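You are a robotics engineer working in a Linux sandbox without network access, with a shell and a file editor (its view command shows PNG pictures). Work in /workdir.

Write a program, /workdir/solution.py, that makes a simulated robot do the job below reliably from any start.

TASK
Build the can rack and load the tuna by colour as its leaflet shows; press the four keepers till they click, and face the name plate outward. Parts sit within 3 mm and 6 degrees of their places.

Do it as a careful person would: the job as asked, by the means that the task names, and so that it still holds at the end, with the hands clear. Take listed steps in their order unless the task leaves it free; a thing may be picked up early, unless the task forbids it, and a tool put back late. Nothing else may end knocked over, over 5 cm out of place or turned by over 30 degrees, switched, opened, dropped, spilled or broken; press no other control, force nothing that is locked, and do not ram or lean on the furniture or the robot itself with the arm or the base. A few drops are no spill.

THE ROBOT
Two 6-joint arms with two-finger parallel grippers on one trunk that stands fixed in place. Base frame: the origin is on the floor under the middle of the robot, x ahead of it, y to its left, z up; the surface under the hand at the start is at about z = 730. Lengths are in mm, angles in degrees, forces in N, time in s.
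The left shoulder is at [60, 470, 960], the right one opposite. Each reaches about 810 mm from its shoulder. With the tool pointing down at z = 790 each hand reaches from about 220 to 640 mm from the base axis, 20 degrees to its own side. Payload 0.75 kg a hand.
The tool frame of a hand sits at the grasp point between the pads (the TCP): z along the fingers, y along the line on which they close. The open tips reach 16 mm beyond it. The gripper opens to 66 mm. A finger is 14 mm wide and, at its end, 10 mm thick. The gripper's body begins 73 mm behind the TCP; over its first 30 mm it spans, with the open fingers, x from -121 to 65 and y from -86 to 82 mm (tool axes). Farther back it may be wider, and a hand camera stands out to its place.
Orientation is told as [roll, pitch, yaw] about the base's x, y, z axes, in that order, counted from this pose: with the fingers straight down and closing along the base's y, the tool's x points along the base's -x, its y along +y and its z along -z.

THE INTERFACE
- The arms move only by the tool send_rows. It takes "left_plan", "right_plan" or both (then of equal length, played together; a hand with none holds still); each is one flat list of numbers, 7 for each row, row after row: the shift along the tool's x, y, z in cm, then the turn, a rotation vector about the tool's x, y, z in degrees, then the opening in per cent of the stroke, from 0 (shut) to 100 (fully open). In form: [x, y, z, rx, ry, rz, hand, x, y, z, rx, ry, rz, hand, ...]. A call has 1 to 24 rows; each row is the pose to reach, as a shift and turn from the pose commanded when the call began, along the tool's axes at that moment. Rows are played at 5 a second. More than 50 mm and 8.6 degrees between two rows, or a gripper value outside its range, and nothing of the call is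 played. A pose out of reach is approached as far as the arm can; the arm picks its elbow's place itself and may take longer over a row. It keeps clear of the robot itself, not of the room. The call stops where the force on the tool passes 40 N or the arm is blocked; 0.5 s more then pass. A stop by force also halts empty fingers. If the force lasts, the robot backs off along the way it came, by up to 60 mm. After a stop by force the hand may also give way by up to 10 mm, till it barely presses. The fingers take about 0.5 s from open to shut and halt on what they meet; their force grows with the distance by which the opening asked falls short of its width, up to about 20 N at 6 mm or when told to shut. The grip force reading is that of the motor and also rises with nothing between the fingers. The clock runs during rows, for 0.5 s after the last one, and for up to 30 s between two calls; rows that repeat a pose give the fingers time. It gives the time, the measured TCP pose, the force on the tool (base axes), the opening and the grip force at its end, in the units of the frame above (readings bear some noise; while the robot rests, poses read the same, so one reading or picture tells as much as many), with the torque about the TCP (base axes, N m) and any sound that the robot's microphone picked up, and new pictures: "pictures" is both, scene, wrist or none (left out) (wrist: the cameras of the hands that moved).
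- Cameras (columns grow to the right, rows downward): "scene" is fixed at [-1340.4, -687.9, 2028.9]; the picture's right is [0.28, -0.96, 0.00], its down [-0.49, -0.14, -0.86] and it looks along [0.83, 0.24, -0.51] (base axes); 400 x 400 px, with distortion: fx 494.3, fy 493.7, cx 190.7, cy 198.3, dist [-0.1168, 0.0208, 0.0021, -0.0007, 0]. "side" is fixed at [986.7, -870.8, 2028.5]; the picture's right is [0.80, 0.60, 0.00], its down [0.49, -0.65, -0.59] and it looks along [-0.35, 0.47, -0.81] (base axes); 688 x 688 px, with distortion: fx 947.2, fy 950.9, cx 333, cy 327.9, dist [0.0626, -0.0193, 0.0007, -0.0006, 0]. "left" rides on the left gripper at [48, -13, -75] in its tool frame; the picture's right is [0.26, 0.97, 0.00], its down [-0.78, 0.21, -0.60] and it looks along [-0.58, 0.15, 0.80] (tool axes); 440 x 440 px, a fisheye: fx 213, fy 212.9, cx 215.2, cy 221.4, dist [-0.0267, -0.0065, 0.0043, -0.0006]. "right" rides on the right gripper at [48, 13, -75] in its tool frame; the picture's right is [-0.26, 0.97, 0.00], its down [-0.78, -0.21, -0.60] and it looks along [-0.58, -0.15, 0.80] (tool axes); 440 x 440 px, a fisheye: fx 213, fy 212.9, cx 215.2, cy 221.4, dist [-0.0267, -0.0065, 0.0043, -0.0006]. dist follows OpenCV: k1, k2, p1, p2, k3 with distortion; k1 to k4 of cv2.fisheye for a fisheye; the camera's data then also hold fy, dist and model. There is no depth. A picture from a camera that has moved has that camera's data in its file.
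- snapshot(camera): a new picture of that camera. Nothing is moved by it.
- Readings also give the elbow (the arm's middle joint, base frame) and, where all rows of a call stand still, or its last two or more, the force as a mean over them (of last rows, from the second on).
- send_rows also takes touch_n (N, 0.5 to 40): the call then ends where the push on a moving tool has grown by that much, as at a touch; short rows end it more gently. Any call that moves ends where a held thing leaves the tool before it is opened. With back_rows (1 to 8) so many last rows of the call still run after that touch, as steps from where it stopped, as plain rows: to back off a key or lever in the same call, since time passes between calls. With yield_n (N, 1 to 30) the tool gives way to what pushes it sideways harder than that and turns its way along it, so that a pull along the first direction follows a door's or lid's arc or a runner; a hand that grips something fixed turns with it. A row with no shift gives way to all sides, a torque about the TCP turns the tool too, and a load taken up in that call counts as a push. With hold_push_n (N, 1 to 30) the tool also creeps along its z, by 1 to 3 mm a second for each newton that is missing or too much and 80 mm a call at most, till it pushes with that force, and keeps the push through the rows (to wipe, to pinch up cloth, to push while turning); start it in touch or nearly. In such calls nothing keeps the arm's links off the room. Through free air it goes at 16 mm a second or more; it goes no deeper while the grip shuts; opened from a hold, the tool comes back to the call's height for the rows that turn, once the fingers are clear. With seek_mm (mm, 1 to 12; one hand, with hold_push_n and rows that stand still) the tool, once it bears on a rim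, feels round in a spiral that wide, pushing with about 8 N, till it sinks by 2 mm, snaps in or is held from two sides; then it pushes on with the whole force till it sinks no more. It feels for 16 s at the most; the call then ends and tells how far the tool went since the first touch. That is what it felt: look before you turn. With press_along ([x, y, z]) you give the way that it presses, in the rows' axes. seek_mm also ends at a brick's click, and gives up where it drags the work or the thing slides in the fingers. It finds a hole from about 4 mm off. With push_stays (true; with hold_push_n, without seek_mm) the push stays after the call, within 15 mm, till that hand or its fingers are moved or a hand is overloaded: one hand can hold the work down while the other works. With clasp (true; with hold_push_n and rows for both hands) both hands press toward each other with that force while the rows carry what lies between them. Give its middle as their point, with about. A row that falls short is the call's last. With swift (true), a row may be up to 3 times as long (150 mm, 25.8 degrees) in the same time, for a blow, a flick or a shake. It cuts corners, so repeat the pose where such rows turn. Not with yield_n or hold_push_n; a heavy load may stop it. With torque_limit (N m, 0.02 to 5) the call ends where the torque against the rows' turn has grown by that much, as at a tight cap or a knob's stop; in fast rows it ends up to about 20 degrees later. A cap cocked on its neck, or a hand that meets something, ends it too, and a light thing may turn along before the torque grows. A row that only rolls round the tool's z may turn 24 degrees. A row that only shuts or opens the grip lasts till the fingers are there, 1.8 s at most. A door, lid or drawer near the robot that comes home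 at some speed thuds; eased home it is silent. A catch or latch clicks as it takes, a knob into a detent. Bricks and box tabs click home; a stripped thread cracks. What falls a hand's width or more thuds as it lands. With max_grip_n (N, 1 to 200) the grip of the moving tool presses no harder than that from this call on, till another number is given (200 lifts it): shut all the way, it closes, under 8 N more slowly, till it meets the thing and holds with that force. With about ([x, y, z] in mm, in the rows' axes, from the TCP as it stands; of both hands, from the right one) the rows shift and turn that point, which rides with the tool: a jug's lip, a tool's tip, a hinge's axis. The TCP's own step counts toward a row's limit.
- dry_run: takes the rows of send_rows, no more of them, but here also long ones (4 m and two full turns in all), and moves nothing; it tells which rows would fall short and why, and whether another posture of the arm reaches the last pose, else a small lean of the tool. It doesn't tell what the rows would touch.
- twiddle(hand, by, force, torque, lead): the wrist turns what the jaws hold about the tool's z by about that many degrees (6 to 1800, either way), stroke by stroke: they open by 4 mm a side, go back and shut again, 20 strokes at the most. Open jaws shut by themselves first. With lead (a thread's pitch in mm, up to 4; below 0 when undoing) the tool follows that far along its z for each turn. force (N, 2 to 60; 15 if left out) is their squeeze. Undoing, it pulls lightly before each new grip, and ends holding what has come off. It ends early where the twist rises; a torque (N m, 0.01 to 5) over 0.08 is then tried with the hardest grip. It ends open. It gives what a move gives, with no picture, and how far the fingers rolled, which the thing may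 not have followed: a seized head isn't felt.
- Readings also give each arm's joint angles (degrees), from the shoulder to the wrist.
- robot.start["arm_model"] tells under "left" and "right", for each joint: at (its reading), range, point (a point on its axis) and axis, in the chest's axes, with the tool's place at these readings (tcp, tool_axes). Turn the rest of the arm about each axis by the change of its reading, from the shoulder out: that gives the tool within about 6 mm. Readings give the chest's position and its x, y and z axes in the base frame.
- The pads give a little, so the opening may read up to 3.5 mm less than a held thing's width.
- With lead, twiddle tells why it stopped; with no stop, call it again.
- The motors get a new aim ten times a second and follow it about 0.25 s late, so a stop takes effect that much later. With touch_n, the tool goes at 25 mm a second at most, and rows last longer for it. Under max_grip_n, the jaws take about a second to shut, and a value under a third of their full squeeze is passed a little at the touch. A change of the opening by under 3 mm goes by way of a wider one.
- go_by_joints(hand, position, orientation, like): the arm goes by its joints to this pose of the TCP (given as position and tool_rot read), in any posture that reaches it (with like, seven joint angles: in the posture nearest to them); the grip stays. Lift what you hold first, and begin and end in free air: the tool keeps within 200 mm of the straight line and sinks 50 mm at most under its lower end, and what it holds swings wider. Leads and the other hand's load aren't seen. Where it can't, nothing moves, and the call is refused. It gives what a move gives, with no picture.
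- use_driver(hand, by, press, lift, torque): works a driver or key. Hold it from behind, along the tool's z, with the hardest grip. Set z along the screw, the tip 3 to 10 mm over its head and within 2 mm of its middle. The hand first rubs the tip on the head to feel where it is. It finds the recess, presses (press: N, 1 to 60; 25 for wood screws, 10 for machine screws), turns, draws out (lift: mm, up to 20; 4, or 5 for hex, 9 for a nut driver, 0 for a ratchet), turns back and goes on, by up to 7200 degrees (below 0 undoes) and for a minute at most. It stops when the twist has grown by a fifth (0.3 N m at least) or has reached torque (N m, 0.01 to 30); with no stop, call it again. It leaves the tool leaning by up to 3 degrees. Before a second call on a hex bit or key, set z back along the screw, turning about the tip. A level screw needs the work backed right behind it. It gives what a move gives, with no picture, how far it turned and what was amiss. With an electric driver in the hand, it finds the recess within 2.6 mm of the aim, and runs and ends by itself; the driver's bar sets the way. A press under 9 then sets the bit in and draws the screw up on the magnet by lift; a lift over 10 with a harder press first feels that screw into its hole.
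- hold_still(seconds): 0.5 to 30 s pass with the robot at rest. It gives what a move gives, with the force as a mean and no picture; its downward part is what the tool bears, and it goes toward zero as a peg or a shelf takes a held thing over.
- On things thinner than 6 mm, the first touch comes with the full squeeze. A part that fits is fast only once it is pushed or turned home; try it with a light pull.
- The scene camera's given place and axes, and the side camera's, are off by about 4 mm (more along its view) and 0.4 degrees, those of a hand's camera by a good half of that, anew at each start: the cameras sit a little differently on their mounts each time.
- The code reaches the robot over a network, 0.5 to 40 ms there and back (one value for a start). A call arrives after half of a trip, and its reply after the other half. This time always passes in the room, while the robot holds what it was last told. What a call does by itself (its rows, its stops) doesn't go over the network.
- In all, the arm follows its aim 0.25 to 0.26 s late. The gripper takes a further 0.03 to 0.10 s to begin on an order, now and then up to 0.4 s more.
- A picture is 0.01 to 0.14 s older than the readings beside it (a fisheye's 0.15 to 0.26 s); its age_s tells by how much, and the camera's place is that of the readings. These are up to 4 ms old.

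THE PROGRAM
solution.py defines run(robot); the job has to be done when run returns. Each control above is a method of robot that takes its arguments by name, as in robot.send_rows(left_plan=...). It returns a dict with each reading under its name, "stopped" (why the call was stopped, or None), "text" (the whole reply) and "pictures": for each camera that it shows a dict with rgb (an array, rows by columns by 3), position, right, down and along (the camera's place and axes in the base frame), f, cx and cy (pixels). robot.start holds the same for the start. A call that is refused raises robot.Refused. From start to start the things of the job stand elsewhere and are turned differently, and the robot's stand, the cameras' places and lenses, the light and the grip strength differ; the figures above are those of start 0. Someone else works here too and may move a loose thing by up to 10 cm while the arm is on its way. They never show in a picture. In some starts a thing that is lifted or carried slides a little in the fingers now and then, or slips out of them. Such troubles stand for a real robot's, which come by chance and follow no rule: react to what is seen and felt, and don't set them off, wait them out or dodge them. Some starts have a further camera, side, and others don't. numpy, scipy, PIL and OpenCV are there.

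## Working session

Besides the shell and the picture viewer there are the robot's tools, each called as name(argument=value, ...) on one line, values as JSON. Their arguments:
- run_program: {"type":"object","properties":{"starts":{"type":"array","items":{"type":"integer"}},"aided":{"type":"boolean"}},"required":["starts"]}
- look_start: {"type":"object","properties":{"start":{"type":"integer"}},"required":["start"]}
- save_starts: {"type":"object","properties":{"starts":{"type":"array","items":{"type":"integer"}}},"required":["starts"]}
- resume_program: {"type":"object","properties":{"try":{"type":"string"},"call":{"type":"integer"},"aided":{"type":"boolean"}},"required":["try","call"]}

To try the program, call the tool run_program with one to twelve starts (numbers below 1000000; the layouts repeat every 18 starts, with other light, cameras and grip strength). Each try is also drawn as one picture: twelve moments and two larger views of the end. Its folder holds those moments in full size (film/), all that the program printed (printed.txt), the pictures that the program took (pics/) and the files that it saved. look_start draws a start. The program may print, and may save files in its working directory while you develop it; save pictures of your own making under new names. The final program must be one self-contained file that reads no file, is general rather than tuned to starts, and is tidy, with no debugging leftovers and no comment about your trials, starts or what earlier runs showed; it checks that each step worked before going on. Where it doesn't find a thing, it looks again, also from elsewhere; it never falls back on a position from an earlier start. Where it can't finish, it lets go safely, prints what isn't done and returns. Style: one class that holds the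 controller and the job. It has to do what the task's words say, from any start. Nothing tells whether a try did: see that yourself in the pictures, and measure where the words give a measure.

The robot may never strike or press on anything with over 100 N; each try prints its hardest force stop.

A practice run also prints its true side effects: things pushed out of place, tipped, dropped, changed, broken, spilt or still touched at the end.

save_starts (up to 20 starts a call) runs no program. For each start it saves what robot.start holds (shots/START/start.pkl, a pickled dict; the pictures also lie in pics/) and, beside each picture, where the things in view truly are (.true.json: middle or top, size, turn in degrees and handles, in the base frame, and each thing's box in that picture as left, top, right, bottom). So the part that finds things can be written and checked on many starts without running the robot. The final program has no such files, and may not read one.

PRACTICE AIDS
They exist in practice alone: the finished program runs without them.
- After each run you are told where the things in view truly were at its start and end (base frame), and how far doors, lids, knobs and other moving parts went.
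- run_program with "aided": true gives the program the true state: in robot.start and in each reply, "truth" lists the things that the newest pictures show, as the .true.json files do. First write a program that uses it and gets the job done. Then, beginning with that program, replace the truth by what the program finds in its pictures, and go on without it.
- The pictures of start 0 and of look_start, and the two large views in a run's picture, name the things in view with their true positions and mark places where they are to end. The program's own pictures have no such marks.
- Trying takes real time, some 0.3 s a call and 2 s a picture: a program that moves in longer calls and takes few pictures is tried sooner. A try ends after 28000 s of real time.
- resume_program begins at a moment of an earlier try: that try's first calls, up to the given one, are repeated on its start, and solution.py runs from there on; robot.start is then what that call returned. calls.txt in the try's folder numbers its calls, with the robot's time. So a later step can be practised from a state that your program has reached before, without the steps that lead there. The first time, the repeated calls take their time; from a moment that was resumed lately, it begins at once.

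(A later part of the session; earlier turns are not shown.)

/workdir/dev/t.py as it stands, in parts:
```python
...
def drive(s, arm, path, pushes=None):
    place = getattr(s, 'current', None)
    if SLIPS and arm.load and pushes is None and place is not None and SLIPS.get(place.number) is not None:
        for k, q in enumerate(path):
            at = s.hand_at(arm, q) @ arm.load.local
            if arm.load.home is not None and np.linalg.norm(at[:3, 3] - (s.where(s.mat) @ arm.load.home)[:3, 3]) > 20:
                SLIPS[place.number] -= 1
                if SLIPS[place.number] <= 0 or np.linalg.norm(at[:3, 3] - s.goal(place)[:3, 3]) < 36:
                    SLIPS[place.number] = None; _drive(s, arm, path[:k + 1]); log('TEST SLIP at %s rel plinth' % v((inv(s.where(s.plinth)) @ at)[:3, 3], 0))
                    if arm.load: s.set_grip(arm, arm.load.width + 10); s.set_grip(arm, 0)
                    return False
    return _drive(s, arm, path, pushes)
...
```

run_program(starts=[1836,1837,1838,1840,1841,1842,1845,1846,1847,1875], aided=true)

```text
start 1836: the program ran to its end; ended at 1050 s after 402 calls; force stops 0; side effects: rack rod1 on the floor; picture: runs/026_start1836/film.png
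truly, at the start (base frame, mm): bamboo plinth middle [586.0, -105.0, 752.0], turned -90.0 degrees; stepped side middle [614.0, 177.0, 789.0], turned 180.0 degrees; stepped side middle [666.0, 177.0, 789.0], turned 180.0 degrees; collared rod middle [408.0, 177.0, 759.0], turned -90.0 degrees; collared rod middle [448.0, 177.0, 759.0], turned -90.0 degrees; collared rod middle [488.0, 177.0, 759.0], turned -90.0 degrees; collared rod middle [528.0, 177.0, 759.0], turned -90.0 degrees; small tuna can middle [424.0, -418.0, 778.0], turned 180.0 degrees; small tuna can middle [534.0, -356.0, 778.0], turned 180.0 degrees; small tuna can middle [424.0, -294.0, 778.0], turned 180.0 degrees; small tuna can middle [424.0, -480.0, 778.0], turned 180.0 degrees; small tuna can middle [534.0, -418.0, 778.0], turned 180.0 degrees; small tuna can middle [424.0, -356.0, 778.0], turned 180.0 degrees; small tuna can middle [534.0, -294.0, 778.0], turned 180.0 degrees; small tuna can middle [534.0, -480.0, 778.0], turned 180.0 degrees; name plate middle [425.0, -105.0, 764.0], turned -90.0 degrees
truly, at the end (base frame, mm): bamboo plinth middle [586.0, -105.0, 752.0], turned -90.0 degrees; stepped side middle [590.0, -217.0, 793.0], turned -90.0 degrees; stepped side middle [591.0, 7.0, 793.0], turned -90.0 degrees; collared rod middle [653.0, -104.0, 830.0], turned -90.0 degrees; collared rod middle [277.0, 111.0, 32.0], turned 164.0 degrees; collared rod middle [606.0, -105.0, 830.0], turned 90.0 degrees; collared rod middle [576.0, -106.0, 785.0], turned 90.0 degrees; small tuna can middle [424.0, -418.0, 778.0], turned 180.0 degrees; small tuna can middle [534.0, -356.0, 778.0], turned 180.0 degrees; small tuna can middle [424.0, -294.0, 778.0], turned 180.0 degrees; small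 tuna can middle [424.0, -480.0, 778.0], turned 180.0 degrees; small tuna can middle [534.0, -418.0, 778.0], turned 180.0 degrees; small tuna can middle [424.0, -356.0, 778.0], turned 180.0 degrees; small tuna can middle [534.0, -294.0, 778.0], turned 180.0 degrees; small tuna can middle [534.0, -480.0, 778.0], turned 180.0 degrees; name plate middle [425.0, -105.0, 764.0], turned -90.0 degrees
Not done: rod at [-59.0, 0.0], keeper at [43.0, 112.0], keeper at [43.0, -112.0], keeper at [-35.0, 112.0], keeper at [-35.0, -112.0], plate at [-84.0, 0.0], blue can at [43.0, 25.0], blue can at [43.0, 75.0], yellow can at [43.0, -25.0], yellow can at [43.0, -75.0], red can at [-35.0, 25.0], red can at [-35.0, 75.0], green can at [-35.0, -25.0], green can at [-35.0, -75.0]
done 5 402 cpu 458 wall 2306

start 1837: the program ran to its end; ended at 471 s after 194 calls; force stops 0; side effects: none; picture: runs/026_start1837/film.png
truly, at the start (base frame, mm): bamboo plinth middle [486.0, -5.0, 752.0], turned -90.0 degrees; stepped side middle [514.0, 277.0, 789.0], turned 180.0 degrees; stepped side middle [566.0, 277.0, 789.0], turned 180.0 degrees; collared rod middle [308.0, 277.0, 759.0], turned -90.0 degrees; collared rod middle [348.0, 277.0, 759.0], turned -90.0 degrees; collared rod middle [388.0, 277.0, 759.0], turned -90.0 degrees; collared rod middle [428.0, 277.0, 759.0], turned -90.0 degrees; small tuna can middle [324.0, -318.0, 778.0], turned 180.0 degrees; small tuna can middle [434.0, -256.0, 778.0], turned 180.0 degrees; small tuna can middle [324.0, -194.0, 778.0], turned 180.0 degrees; small tuna can middle [324.0, -380.0, 778.0], turned 180.0 degrees; small tuna can middle [434.0, -318.0, 778.0], turned 180.0 degrees; small tuna can middle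 [324.0, -256.0, 778.0], turned 180.0 degrees; small tuna can middle [434.0, -194.0, 778.0], turned 180.0 degrees; small tuna can middle [434.0, -380.0, 778.0], turned 180.0 degrees; name plate middle [325.0, -5.0, 764.0], turned -90.0 degrees
truly, at the end (base frame, mm): bamboo plinth middle [486.0, -5.0, 752.0], turned -90.0 degrees; stepped side middle [490.0, -117.0, 793.0], turned -90.0 degrees; stepped side middle [490.0, 107.0, 793.0], turned -90.0 degrees; collared rod middle [505.0, -6.0, 830.0], turned -90.0 degrees; collared rod middle [553.0, -5.0, 830.0], turned -90.0 degrees; collared rod middle [475.0, -5.0, 785.0], turned 90.0 degrees; collared rod middle [427.0, -5.0, 785.0], turned -90.0 degrees; small tuna can middle [324.0, -318.0, 778.0], turned 180.0 degrees; small tuna can middle [434.0, -256.0, 778.0], turned 180.0 degrees; small tuna can middle [324.0, -194.0, 778.0], turned 180.0 degrees; small tuna can middle [324.0, -380.0, 778.0], turned 180.0 degrees; small tuna can middle [434.0, -318.0, 778.0], turned 180.0 degrees; small tuna can middle [324.0, -256.0, 778.0], turned 180.0 degrees; small tuna can middle [434.0, -194.0, 778.0], turned 180.0 degrees; small tuna can middle [434.0, -380.0, 778.0], turned 180.0 degrees; name plate middle [325.0, -5.0, 764.0], turned -90.0 degrees
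done 6 194 cpu 201 wall 1194

start 1838: the program ran to its end; ended at 601 s after 249 calls; force stops 0; side effects: none; picture: runs/026_start1838/film.png
truly, at the start (base frame, mm): bamboo plinth middle [536.0, -105.0, 752.0], turned -90.0 degrees; stepped side middle [564.0, 177.0, 789.0], turned 180.0 degrees; stepped side middle [616.0, 177.0, 789.0], turned 180.0 degrees; collared rod middle [358.0, 177.0, 759.0], turned -90.0 degrees; collared rod middle [398.0, 177.0, 759.0], turned -90.0 degrees; collared rod middle [438.0, 177.0, 759.0], turned -90.0 degrees; collared rod middle [478.0, 177.0, 759.0], turned -90.0 degrees; small tuna can middle [374.0, -418.0, 778.0], turned 180.0 degrees; small tuna can middle [484.0, -356.0, 778.0], turned 180.0 degrees; small tuna can middle [374.0, -294.0, 778.0], turned 180.0 degrees; small tuna can middle [374.0, -480.0, 778.0], turned 180.0 degrees; small tuna can middle [484.0, -418.0, 778.0], turned 180.0 degrees; small tuna can middle [374.0, -356.0, 778.0], turned 180.0 degrees; small tuna can middle [484.0, -294.0, 778.0], turned 180.0 degrees; small tuna can middle [484.0, -480.0, 778.0], turned 180.0 degrees; name plate middle [375.0, -105.0, 764.0], turned -90.0 degrees
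truly, at the end (base frame, mm): bamboo plinth middle [536.0, -105.0, 752.0], turned -90.0 degrees; stepped side middle [541.0, 7.0, 793.0], turned -90.0 degrees; stepped side middle [540.0, -218.0, 794.0], turned -90.0 degrees; collared rod middle [604.0, -107.0, 830.0], turned -90.0 degrees; collared rod middle [526.0, -105.0, 785.0], turned -90.0 degrees; collared rod middle [556.0, -107.0, 830.0], turned -90.0 degrees; collared rod middle [478.0, -106.0, 785.0], turned 90.0 degrees; small tuna can middle [374.0, -418.0, 778.0], turned 180.0 degrees; small tuna can middle [484.0, -356.0, 778.0], turned 180.0 degrees; small tuna can middle [374.0, -294.0, 778.0], turned 180.0 degrees; small tuna can middle [374.0, -480.0, 778.0], turned 180.0 degrees; small tuna can middle [484.0, -418.0, 778.0], turned 180.0 degrees; small tuna can middle [374.0, -356.0, 778.0], turned 180.0 degrees; small tuna can middle [484.0, -294.0, 778.0], turned 180.0 degrees; small tuna can middle [484.0, -480.0, 778.0], turned 180.0 degrees; name plate middle [375.0, -105.0, 764.0], turned -90.0 degrees
done 6 249 cpu 216 wall 1365

start 1840: the program ran to its end; ended at 1040 s after 421 calls; force stops 0; side effects: none; picture: runs/026_start1840/film.png
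truly, at the start (base frame, mm): bamboo plinth middle [586.0, -55.0, 752.0], turned -90.0 degrees; stepped side middle [614.0, 227.0, 789.0], turned 180.0 degrees; stepped side middle [666.0, 227.0, 789.0], turned 180.0 degrees; collared rod middle [408.0, 227.0, 759.0], turned -90.0 degrees; collared rod middle [448.0, 227.0, 759.0], turned -90.0 degrees; collared rod middle [488.0, 227.0, 759.0], turned -90.0 degrees; collared rod middle [528.0, 227.0, 759.0], turned -90.0 degrees; small tuna can middle [424.0, -368.0, 778.0], turned 180.0 degrees; small tuna can middle [534.0, -306.0, 778.0], turned 180.0 degrees; small tuna can middle [424.0, -244.0, 778.0], turned 180.0 degrees; small tuna can middle [424.0, -430.0, 778.0], turned 180.0 degrees; small tuna can middle [534.0, -368.0, 778.0], turned 180.0 degrees; small tuna can middle [424.0, -306.0, 778.0], turned 180.0 degrees; small tuna can middle [534.0, -244.0, 778.0], turned 180.0 degrees; small tuna can middle [534.0, -430.0, 778.0], turned 180.0 degrees; name plate middle [425.0, -55.0, 764.0], turned -90.0 degrees
truly, at the end (base frame, mm): bamboo plinth middle [586.0, -55.0, 752.0], turned -90.0 degrees; stepped side middle [590.0, -168.0, 793.0], turned -90.0 degrees; stepped side middle [591.0, 57.0, 793.0], turned -90.0 degrees; collared rod middle [641.0, 6.0, 823.0], turned -94.0 degrees; collared rod middle [606.0, -57.0, 830.0], turned -90.0 degrees; collared rod middle [576.0, -55.0, 785.0], turned 90.0 degrees; collared rod middle [654.0, -56.0, 830.0], turned 90.0 degrees; small tuna can middle [424.0, -368.0, 778.0], turned 180.0 degrees; small tuna can middle [534.0, -306.0, 778.0], turned 180.0 degrees; small tuna can middle [424.0, -244.0, 778.0], turned 180.0 degrees; small tuna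 can middle [424.0, -430.0, 778.0], turned 180.0 degrees; small tuna can middle [534.0, -368.0, 778.0], turned 180.0 degrees; small tuna can middle [424.0, -306.0, 778.0], turned 180.0 degrees; small tuna can middle [534.0, -244.0, 778.0], turned 180.0 degrees; small tuna can middle [534.0, -430.0, 778.0], turned 180.0 degrees; name plate middle [425.0, -55.0, 764.0], turned -90.0 degrees
done 5 421 cpu 426 wall 2127

start 1841: the program ran to its end; ended at 1044 s after 358 calls; force stops 0; side effects: none; picture: runs/026_start1841/film.png
truly, at the start (base frame, mm): bamboo plinth middle [536.0, -55.0, 752.0], turned -90.0 degrees; stepped side middle [564.0, 227.0, 789.0], turned -180.0 degrees; stepped side middle [616.0, 227.0, 789.0], turned -180.0 degrees; collared rod middle [358.0, 227.0, 759.0], turned -90.0 degrees; collared rod middle [398.0, 227.0, 759.0], turned -90.0 degrees; collared rod middle [438.0, 227.0, 759.0], turned -90.0 degrees; collared rod middle [478.0, 227.0, 759.0], turned -90.0 degrees; small tuna can middle [374.0, -368.0, 778.0], turned -180.0 degrees; small tuna can middle [484.0, -306.0, 778.0], turned -180.0 degrees; small tuna can middle [374.0, -244.0, 778.0], turned -180.0 degrees; small tuna can middle [374.0, -430.0, 778.0], turned -180.0 degrees; small tuna can middle [484.0, -368.0, 778.0], turned -180.0 degrees; small tuna can middle [374.0, -306.0, 778.0], turned -180.0 degrees; small tuna can middle [484.0, -244.0, 778.0], turned -180.0 degrees; small tuna can middle [484.0, -430.0, 778.0], turned -180.0 degrees; name plate middle [375.0, -55.0, 764.0], turned -90.0 degrees
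truly, at the end (base frame, mm): bamboo plinth middle [536.0, -55.0, 752.0], turned -90.0 degrees; stepped side middle [540.0, -167.0, 793.0], turned -90.0 degrees; stepped side middle [540.0, 57.0, 793.0], turned -90.0 degrees; collared rod middle [555.0, -54.0, 830.0], turned -90.0 degrees; collared rod middle [602.0, -54.0, 830.0], turned -90.0 degrees; collared rod middle [525.0, -56.0, 785.0], turned -90.0 degrees; collared rod middle [540.0, 195.0, 751.0], turned -90.0 degrees; small tuna can middle [374.0, -368.0, 778.0], turned -180.0 degrees; small tuna can middle [484.0, -306.0, 778.0], turned -180.0 degrees; small tuna can middle [374.0, -244.0, 778.0], turned -180.0 degrees; small tuna can middle [374.0, -430.0, 778.0], turned -180.0 degrees; small tuna can middle [484.0, -368.0, 778.0], turned -180.0 degrees; small tuna can middle [374.0, -306.0, 778.0], turned -180.0 degrees; small tuna can middle [484.0, -244.0, 778.0], turned -180.0 degrees; small tuna can middle [484.0, -430.0, 778.0], turned -180.0 degrees; name plate middle [375.0, -55.0, 764.0], turned -90.0 degrees
Not done: rod at [-59.0, 0.0], keeper at [43.0, 112.0], keeper at [43.0, -112.0], keeper at [-35.0, 112.0], keeper at [-35.0, -112.0], plate at [-84.0, 0.0], blue can at [43.0, 25.0], blue can at [43.0, 75.0], yellow can at [43.0, -25.0], yellow can at [43.0, -75.0], red can at [-35.0, 25.0], red can at [-35.0, 75.0], green can at [-35.0, -25.0], green can at [-35.0, -75.0]
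done 5 358 cpu 580 wall 2228

start 1842: the program ran to its end; ended at 569 s after 250 calls; force stops 0; side effects: none; picture: runs/026_start1842/film.png
truly, at the start (base frame, mm): bamboo plinth middle [526.0, -2.0, 752.0], turned -91.0 degrees; stepped side middle [559.0, 279.0, 789.0], turned 179.0 degrees; stepped side middle [611.0, 278.0, 789.0], turned 179.0 degrees; collared rod middle [353.0, 283.0, 759.0], turned -91.0 degrees; collared rod middle [393.0, 282.0, 759.0], turned -91.0 degrees; collared rod middle [433.0, 281.0, 759.0], turned -91.0 degrees; collared rod middle [473.0, 281.0, 759.0], turned -91.0 degrees; small tuna can middle [358.0, -313.0, 778.0], turned 179.0 degrees; small tuna can middle [469.0, -252.0, 778.0], turned 179.0 degrees; small tuna can middle [360.0, -189.0, 778.0], turned 179.0 degrees; small tuna can middle [357.0, -375.0, 778.0], turned 179.0 degrees; small tuna can middle [468.0, -314.0, 778.0], turned 179.0 degrees; small tuna can middle [359.0, -251.0, 778.0], turned 179.0 degrees; small tuna can middle [470.0, -190.0, 778.0], turned 179.0 degrees; small tuna can middle [467.0, -376.0, 778.0], turned 179.0 degrees; name plate middle [365.0, 0.0, 764.0], turned -91.0 degrees
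truly, at the end (base frame, mm): bamboo plinth middle [533.0, -10.0, 752.0], turned -95.0 degrees; stepped side middle [527.0, -121.0, 793.0], turned -95.0 degrees; stepped side middle [545.0, 102.0, 793.0], turned -95.0 degrees; collared rod middle [551.0, -10.0, 830.0], turned -95.0 degrees; collared rod middle [599.0, -14.0, 830.0], turned 85.0 degrees; collared rod middle [474.0, -4.0, 785.0], turned -95.0 degrees; collared rod middle [522.0, -9.0, 785.0], turned -95.0 degrees; small tuna can middle [358.0, -313.0, 778.0], turned 179.0 degrees; small tuna can middle [469.0, -252.0, 778.0], turned 179.0 degrees; small tuna can middle [360.0, -189.0, 778.0], turned 179.0 degrees; small tuna can middle [357.0, -375.0, 778.0], turned 179.0 degrees; small tuna can middle [468.0, -314.0, 778.0], turned 179.0 degrees; small tuna can middle [359.0, -251.0, 778.0], turned 179.0 degrees; small tuna can middle [470.0, -190.0, 778.0], turned 179.0 degrees; small tuna can middle [467.0, -376.0, 778.0], turned 179.0 degrees; name plate middle [365.0, 0.0, 764.0], turned -91.0 degrees
done 6 250 cpu 240 wall 1383

start 1845: the program ran to its end; ended at 463 s after 191 calls; force stops 0; side effects: none; picture: runs/026_start1845/film.png
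truly, at the start (base frame, mm): bamboo plinth middle [531.0, -100.0, 752.0], turned -89.0 degrees; stepped side middle [554.0, 182.0, 789.0], turned -179.0 degrees; stepped side middle [606.0, 183.0, 789.0], turned -179.0 degrees; collared rod middle [348.0, 179.0, 759.0], turned -89.0 degrees; collared rod middle [388.0, 179.0, 759.0], turned -89.0 degrees; collared rod middle [428.0, 180.0, 759.0], turned -89.0 degrees; collared rod middle [468.0, 181.0, 759.0], turned -89.0 degrees; small tuna can middle [374.0, -416.0, 778.0], turned -179.0 degrees; small tuna can middle [483.0, -352.0, 778.0], turned -179.0 degrees; small tuna can middle [372.0, -292.0, 778.0], turned -179.0 degrees; small tuna can middle [375.0, -478.0, 778.0], turned -179.0 degrees; small tuna can middle [484.0, -414.0, 778.0], turned -179.0 degrees; small tuna can middle [373.0, -354.0, 778.0], turned -179.0 degrees; small tuna can middle [482.0, -290.0, 778.0], turned -179.0 degrees; small tuna can middle [485.0, -476.0, 778.0], turned -179.0 degrees; name plate middle [370.0, -103.0, 764.0], turned -89.0 degrees
truly, at the end (base frame, mm): bamboo plinth middle [531.0, -100.0, 752.0], turned -89.0 degrees; stepped side middle [537.0, -213.0, 793.0], turned -89.0 degrees; stepped side middle [533.0, 12.0, 793.0], turned -89.0 degrees; collared rod middle [598.0, -100.0, 830.0], turned -89.0 degrees; collared rod middle [520.0, -101.0, 785.0], turned -89.0 degrees; collared rod middle [472.0, -102.0, 785.0], turned -89.0 degrees; collared rod middle [550.0, -99.0, 830.0], turned -89.0 degrees; small tuna can middle [374.0, -416.0, 778.0], turned -179.0 degrees; small tuna can middle [483.0, -352.0, 778.0], turned -179.0 degrees; small tuna can middle [372.0, -292.0, 778.0], turned -179.0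 degrees; small tuna can middle [375.0, -478.0, 778.0], turned -179.0 degrees; small tuna can middle [484.0, -414.0, 778.0], turned -179.0 degrees; small tuna can middle [373.0, -354.0, 778.0], turned -179.0 degrees; small tuna can middle [482.0, -290.0, 778.0], turned -179.0 degrees; small tuna can middle [485.0, -476.0, 778.0], turned -179.0 degrees; name plate middle [370.0, -103.0, 764.0], turned -89.0 degrees
done 6 191 cpu 172 wall 1096

start 1846: the program ran to its end; ended at 585 s after 244 calls; force stops 0; side effects: none; picture: runs/026_start1846/film.png
truly, at the start (base frame, mm): bamboo plinth middle [486.0, 45.0, 752.0], turned -90.0 degrees; stepped side middle [514.0, 327.0, 789.0], turned 180.0 degrees; stepped side middle [566.0, 327.0, 789.0], turned 180.0 degrees; collared rod middle [308.0, 327.0, 759.0], turned -90.0 degrees; collared rod middle [348.0, 327.0, 759.0], turned -90.0 degrees; collared rod middle [388.0, 327.0, 759.0], turned -90.0 degrees; collared rod middle [428.0, 327.0, 759.0], turned -90.0 degrees; small tuna can middle [324.0, -268.0, 778.0], turned 180.0 degrees; small tuna can middle [434.0, -206.0, 778.0], turned 180.0 degrees; small tuna can middle [324.0, -144.0, 778.0], turned 180.0 degrees; small tuna can middle [324.0, -330.0, 778.0], turned 180.0 degrees; small tuna can middle [434.0, -268.0, 778.0], turned 180.0 degrees; small tuna can middle [324.0, -206.0, 778.0], turned 180.0 degrees; small tuna can middle [434.0, -144.0, 778.0], turned 180.0 degrees; small tuna can middle [434.0, -330.0, 778.0], turned 180.0 degrees; name plate middle [325.0, 45.0, 764.0], turned -90.0 degrees
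truly, at the end (base frame, mm): bamboo plinth middle [486.0, 45.0, 752.0], turned -90.0 degrees; stepped side middle [490.0, -67.0, 793.0], turned -90.0 degrees; stepped side middle [490.0, 157.0, 793.0], turned -90.0 degrees; collared rod middle [427.0, 45.0, 785.0], turned -90.0 degrees; collared rod middle [505.0, 45.0, 830.0], turned -90.0 degrees; collared rod middle [475.0, 45.0, 785.0], turned -90.0 degrees; collared rod middle [553.0, 44.0, 830.0], turned -90.0 degrees; small tuna can middle [324.0, -268.0, 778.0], turned 180.0 degrees; small tuna can middle [434.0, -206.0, 778.0], turned 180.0 degrees; small tuna can middle [324.0, -144.0, 778.0], turned 180.0 degrees; small tuna can middle [324.0, -330.0, 778.0], turned 180.0 degrees; small tuna can middle [434.0, -268.0, 778.0], turned 180.0 degrees; small tuna can middle [324.0, -206.0, 778.0], turned 180.0 degrees; small tuna can middle [434.0, -144.0, 778.0], turned 180.0 degrees; small tuna can middle [434.0, -330.0, 778.0], turned 180.0 degrees; name plate middle [325.0, 45.0, 764.0], turned -90.0 degrees
done 6 244 cpu 248 wall 1333

start 1847: the program ran to its end; ended at 551 s after 229 calls; force stops 0; side effects: none; picture: runs/026_start1847/film.png
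truly, at the start (base frame, mm): bamboo plinth middle [482.0, 9.0, 752.0], turned -90.0 degrees; stepped side middle [512.0, 291.0, 789.0], turned 180.0 degrees; stepped side middle [564.0, 291.0, 789.0], turned 180.0 degrees; collared rod middle [306.0, 293.0, 759.0], turned -90.0 degrees; collared rod middle [346.0, 292.0, 759.0], turned -90.0 degrees; collared rod middle [386.0, 292.0, 759.0], turned -90.0 degrees; collared rod middle [426.0, 292.0, 759.0], turned -90.0 degrees; small tuna can middle [318.0, -303.0, 778.0], turned 180.0 degrees; small tuna can middle [428.0, -241.0, 778.0], turned 180.0 degrees; small tuna can middle [318.0, -179.0, 778.0], turned 180.0 degrees; small tuna can middle [317.0, -365.0, 778.0], turned 180.0 degrees; small tuna can middle [428.0, -303.0, 778.0], turned 180.0 degrees; small tuna can middle [318.0, -241.0, 778.0], turned 180.0 degrees; small tuna can middle [428.0, -179.0, 778.0], turned 180.0 degrees; small tuna can middle [427.0, -365.0, 778.0], turned 180.0 degrees; name plate middle [321.0, 10.0, 764.0], turned -90.0 degrees
truly, at the end (base frame, mm): bamboo plinth middle [482.0, 9.0, 752.0], turned -90.0 degrees; stepped side middle [485.0, -103.0, 793.0], turned -90.0 degrees; stepped side middle [486.0, 122.0, 793.0], turned -90.0 degrees; collared rod middle [422.0, 9.0, 785.0], turned -90.0 degrees; collared rod middle [500.0, 9.0, 830.0], turned -90.0 degrees; collared rod middle [470.0, 10.0, 785.0], turned -90.0 degrees; collared rod middle [548.0, 10.0, 830.0], turned 90.0 degrees; small tuna can middle [318.0, -303.0, 778.0], turned 180.0 degrees; small tuna can middle [428.0, -241.0, 778.0], turned 180.0 degrees; small tuna can middle [318.0, -179.0, 778.0], turned 180.0 degrees; small tuna can middle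 [317.0, -365.0, 778.0], turned 180.0 degrees; small tuna can middle [428.0, -303.0, 778.0], turned 180.0 degrees; small tuna can middle [318.0, -241.0, 778.0], turned 180.0 degrees; small tuna can middle [428.0, -179.0, 778.0], turned 180.0 degrees; small tuna can middle [427.0, -365.0, 778.0], turned 180.0 degrees; name plate middle [319.0, 11.0, 764.0], turned -88.0 degrees
done 6 229 cpu 246 wall 1361

start 1875: the program ran to its end; ended at 1005 s after 351 calls; force stops 0; side effects: none; picture: runs/026_start1875/film.png
truly, at the start (base frame, mm): bamboo plinth middle [500.0, 6.0, 752.0], turned 95.0 degrees; stepped side middle [510.0, 301.0, 789.0], turned 180.0 degrees; stepped side middle [562.0, 300.0, 789.0], turned 180.0 degrees; collared rod middle [304.0, 303.0, 759.0], turned -90.0 degrees; collared rod middle [344.0, 302.0, 759.0], turned -90.0 degrees; collared rod middle [384.0, 302.0, 759.0], turned -90.0 degrees; collared rod middle [424.0, 302.0, 759.0], turned -90.0 degrees; small tuna can middle [315.0, -293.0, 778.0], turned 180.0 degrees; small tuna can middle [425.0, -231.0, 778.0], turned 180.0 degrees; small tuna can middle [316.0, -169.0, 778.0], turned 180.0 degrees; small tuna can middle [314.0, -355.0, 778.0], turned 180.0 degrees; small tuna can middle [425.0, -293.0, 778.0], turned 180.0 degrees; small tuna can middle [315.0, -231.0, 778.0], turned 180.0 degrees; small tuna can middle [426.0, -169.0, 778.0], turned 180.0 degrees; small tuna can middle [424.0, -355.0, 778.0], turned 180.0 degrees; name plate middle [319.0, 20.0, 764.0], turned -90.0 degrees
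truly, at the end (base frame, mm): bamboo plinth middle [500.0, 6.0, 752.0], turned 95.0 degrees; stepped side middle [485.0, 118.0, 793.0], turned 95.0 degrees; stepped side middle [506.0, -106.0, 793.0], turned 95.0 degrees; collared rod middle [481.0, 5.0, 830.0], turned 95.0 degrees; collared rod middle [433.0, 0.0, 830.0], turned -85.0 degrees; collared rod middle [511.0, 8.0, 785.0], turned -85.0 degrees; collared rod middle [559.0, 11.0, 785.0], turned -85.0 degrees; small tuna can middle [315.0, -293.0, 778.0], turned 180.0 degrees; small tuna can middle [425.0, -231.0, 778.0], turned 180.0 degrees; small tuna can middle [316.0, -169.0, 778.0], turned 180.0 degrees; small tuna can middle [314.0, -355.0, 778.0], turned 180.0 degrees; small tuna can middle [425.0, -293.0, 778.0], turned 180.0 degrees; small tuna can middle [315.0, -231.0, 778.0], turned 180.0 degrees; small tuna can middle [426.0, -169.0, 778.0], turned 180.0 degrees; small tuna can middle [424.0, -355.0, 778.0], turned 180.0 degrees; name plate middle [319.0, 20.0, 764.0], turned -90.0 degrees
Not done: rod at [-59.0, 0.0], keeper at [43.0, 112.0], keeper at [43.0, -112.0], keeper at [-35.0, 112.0], keeper at [-35.0, -112.0], plate at [-84.0, 0.0], blue can at [43.0, 25.0], blue can at [43.0, 75.0], yellow can at [43.0, -25.0], yellow can at [43.0, -75.0], red can at [-35.0, 25.0], red can at [-35.0, 75.0], green can at [-35.0, -25.0], green can at [-35.0, -75.0]
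done 5 351 cpu 497 wall 2065
```

```bash
cd /workdir && for d in runs/026_*; do cp -r $d/pics $d/p; echo == $d; grep -E "TEST SLIP|!! .*(left the|thud)" $d/log.txt | sed -e 's/send_rows.*left the.*/REAL/' -e 's/TEST SLIP at//' -e 's/rel plinth//' -e 's/  */ /g' | cut -c1-60 | tr '\n' ';'; echo; done
```

```text
== runs/026_start1836
 86 p31 225s (-219 197 150) ;137 p50 344s (-205 182 182) ;138 p50 345s !! send_rows None ['heard: thud'];139 p50 346s !! send_rows None ['heard: thud'];
== runs/026_start1837
 94 p37 259s (-46 215 152) ; 95 p37 260s !! send_rows None ['heard: thud'];129 p51 343s (19 0 100) ;
== runs/026_start1838
137 p48 379s (-3 150 202) ;138 p48 380s !! send_rows None ['heard: thud'];183 p66 468s (-92 233 90) ;220 p79 544s (-55 278 72) ;
== runs/026_start1840
 66 p22 188s (35 258 120) ; 67 p22 189s !! send_rows None ['heard: thud'];223 p75 616s (-47 261 81) ;284 p97 716s (-1 108 172) ;
== runs/026_start1841
 42 p18 138s (34 278 53) ;128 p51 317s (-33 252 159) ;129 p51 319s !! send_rows None ['heard: thud'];
== runs/026_start1842
 27 p11 87s (34 305 65) ; 96 p35 242s (-9 188 279) ; 97 p35 242s !! send_rows None ['heard: thud'];162 p56 406s (4 52 117) ;199 p71 479s (-29 131 77) ;
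== runs/026_start1845
 83 p29 245s (40 59 124) ;115 p41 326s (-57 279 99) ;116 p41 327s !! send_rows None ['heard: thud'];
== runs/026_start1846
 78 p31 231s (41 194 92) ;181 p70 465s (-48 -1 135) ;182 p70 467s !! send_rows None ['heard: thud'];218 p83 530s (-154 253 38) ;
== runs/026_start1847
 94 p38 268s (14 149 37) ;165 p66 430s (-56 13 138) ;166 p66 431s !! send_rows None ['heard: thud'];199 p79 497s (-77 119 82) ;
== runs/026_start1875
141 p54 305s (-59 -0 60) ;
```

```bash
cd /workdir && g(){ awk -v a=$2 -v b=$3 '$1>=a && $1<=b' runs/026_start$1/log.txt | grep -v "look_over\|forget" | sed -e 's/share //' -e 's/ errP.*//' -e 's/held ([^)]*)//' -e 's/  */ /g' | cut -c1-${4:-140}; echo; }; n=$(grep "TEST SLIP" runs/026_start1841/log.txt | head -1 | awk '{print $1}'); g 1841 $n 400 | grep -v "check\|seat\| put\|pick" | head -70
```

```text
 42 p18 138s TEST SLIP at (34 278 53) rel plinth
 44 p18 140s lose L -> None 
 44 p18 140s travel L (464 34 950) -> False 
 44 p18 140s inspect side21
 46 p19 144s discover view side -> [side27] (574 215 765)0.78
 46 p19 144s plan [side27] #0side -> [L[(-39 5 21)](0.0 -1.0 0.0) c5.4 play22.0, R[(14 0 42)](0.0 0.0 -1.0) c5.3 play16, R[(14 0 42)](0.0 0.
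 53 p22 161s grab side27 L[(-39 5 21)](0.0 -1.0 0.0) c5.4 play22.0 -> True width 41.7
 55 p23 163s plan [side27] #0side -> [L[(-40 5 21)](0.0 -1.0 -0.0) c0.0 play, R[(14 0 42)](0.0 0.0 -1.0) c5.4 play16, R[(14 0 42)](0.0 0.0 -
 55 p23 163s hand_over side27 R[(14 0 42)](0.0 0.0 -1.0) c5.4 play16
 62 p26 177s grab side27 R[(14 0 42)](0.0 0.0 -1.0) c5.4 play16 -> True width 11.8
 66 p27 184s plan [side27] #0side -> [R[(14 -0 40)](0.0 0.0 -1.0) c0.0 play, R[(14 -0 40)](0.0 0.0 -1.0) c-1.3 play22.0] 
 77 p31 200s judge R side27 -> None OK
 77 p31 200s fill #1side
 77 p31 200s plan [side22] #1side -> [L[(14 0 60)](0.5 0.0 -0.9) c2.4 play22.0, L[(14 0 60)](0.5 0.0 -0.9) c0.9 play22.0] 
 82 p33 209s grab side22 L[(14 0 60)](0.5 0.0 -0.9) c2.4 play22.0 -> True width 11.4
 84 p34 211s plan [side22] #1side -> [L[(16 0 60)](0.5 0.0 -0.9) c0.0 play, L[(16 0 60)](0.5 0.0 -0.9) c-0.9 play22.0] 
 95 p38 233s judge L side22 -> None OK
 95 p38 233s fill #2rod
 95 p38 233s plan [rod20, rod23, rod24, rod26] #2rod -> [L[(0 25 0)](0.0 -0.3 -0.9) c4.7 play6.0, L[(0 25 0)](0.0 -0.3 -0.9) c3.2 play22.0] 
103 p41 266s grab rod24 L[(0 25 0)](0.0 -0.3 -0.9) c4.7 play6.0 -> True width 8.5
105 p42 268s plan [rod24] #2rod -> [L[(-0 25 -1)](-0.0 -0.3 -0.9) c0.0 play, L[(-0 25 -1)](-0.0 -0.3 -0.9) c1.2 play22.0] 
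117 p47 286s judge L rod24 -> None OK
117 p47 286s fill #3rod
117 p47 286s plan [rod20, rod23, rod26] #3rod -> [L[(0 25 0)](0.0 -0.3 -0.9) c4.8 play6.0, L[(0 25 0)](0.0 -0.3 -0.9) c1.9 play22.0] [15s cp
125 p50 312s grab rod20 L[(0 25 0)](0.0 -0.3 -0.9) c4.8 play6.0 -> True width 8.9
127 p51 314s plan [rod20] #3rod -> [L[(0 25 -1)](-0.0 -0.3 -0.9) c0.0 play, L[(0 25 -1)](-0.0 -0.3 -0.9) c-0.1 play22.0] 
128 p51 317s TEST SLIP at (-33 252 159) rel plinth
129 p51 319s !! send_rows None ['heard: thud']
130 p51 320s lose L -> None 
130 p51 320s travel L (553 -33 865) -> False 
130 p51 320s inspect rod20
134 p53 331s discover view rod -> [rod28] (545 185 751)0.66
134 p53 331s plan [rod28] #3rod -> None [23s cpu]
134 p53 331s plan [rod23, rod26, rod28] #3rod -> [L[(0 25 0)](0.0 -0.3 -0.9) c4.3 play6.0, L[(0 25 0)](0.0 -0.3 -0.9) c2.0 play22.0] [20s cp
142 p56 369s grab rod23 L[(0 25 0)](0.0 -0.3 -0.9) c4.3 play6.0 -> True width 8.7
144 p57 371s plan [rod23] #3rod -> [L[(0 25 -0)](0.0 -0.3 -0.9) c0.0 play, L[(0 25 -0)](0.0 -0.3 -0.9) c-0.0 play22.0] 
154 p61 387s judge L rod23 -> None OK
154 p61 387s fill #4rod
154 p61 387s plan [rod28] #4rod -> None [25s cpu]
154 p61 387s plan [rod26, rod28] #4rod -> [L[(0 25 0)](0.0 -0.3 -0.9) c4.5 play6.0, L[(0 25 0)](0.0 -0.3 -0.9) c2.3 play15.0] [11s cpu]
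162 p64 426s grab rod26 L[(0 25 0)](0.0 -0.3 -0.9) c4.5 play6.0 -> True width 8.8
164 p65 428s plan [rod26] #4rod -> [L[(0 25 -1)](-0.0 -0.3 -0.9) c0.0 play, L[(0 25 -1)](-0.0 -0.3 -0.9) c0.3 play15.0] 
174 p69 444s judge L rod26 -> None OK
174 p69 444s fill #5rod
174 p69 444s plan [rod28] #5rod -> None [23s cpu]
174 p69 444s plan [rod28] #5rod -> None [21s cpu]
174 p69 444s inspect rod28
178 p71 482s discover view rod -> [rod29] (545 186 751)0.72
178 p71 482s plan [rod29] #5rod -> None [15s cpu]
178 p71 482s plan [rod29] #5rod -> None [14s cpu]
178 p71 482s inspect rod29
182 p73 520s discover view rod -> [rod30] (545 185 751)0.70
356 p159 1031s finish 
```

```bash
cd /workdir; ls; wc -l src/*; ls runs | tail -30
```

```text
dev
old
pics
runs
shots
solution.py
src
start0
v
    98 src/a_geom.py
   129 src/b_shapes.py
   328 src/c_view.py
    95 src/d_arm.py
    75 src/e_hand.py
   273 src/f_parts.py
   184 src/j1_belief.py
   173 src/j2_drive.py
   192 src/j3_find.py
   140 src/j4_plan.py
   263 src/j5_skills.py
   106 src/j6_job.py
  2056 total
023_start1802
023_start1805
023_start1806
023_start1807
024_start1808
024_start1809
024_start1810
024_start1811
024_start1813
024_start1814
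024_start1815
024_start1839
025_start1818
025_start1822
025_start1829
025_start1830
025_start1832
025_start1834
025_start1835
025_start1857
026_start1836
026_start1837
026_start1838
026_start1840
026_start1841
026_start1842
026_start1845
026_start1846
026_start1847
026_start1875
```

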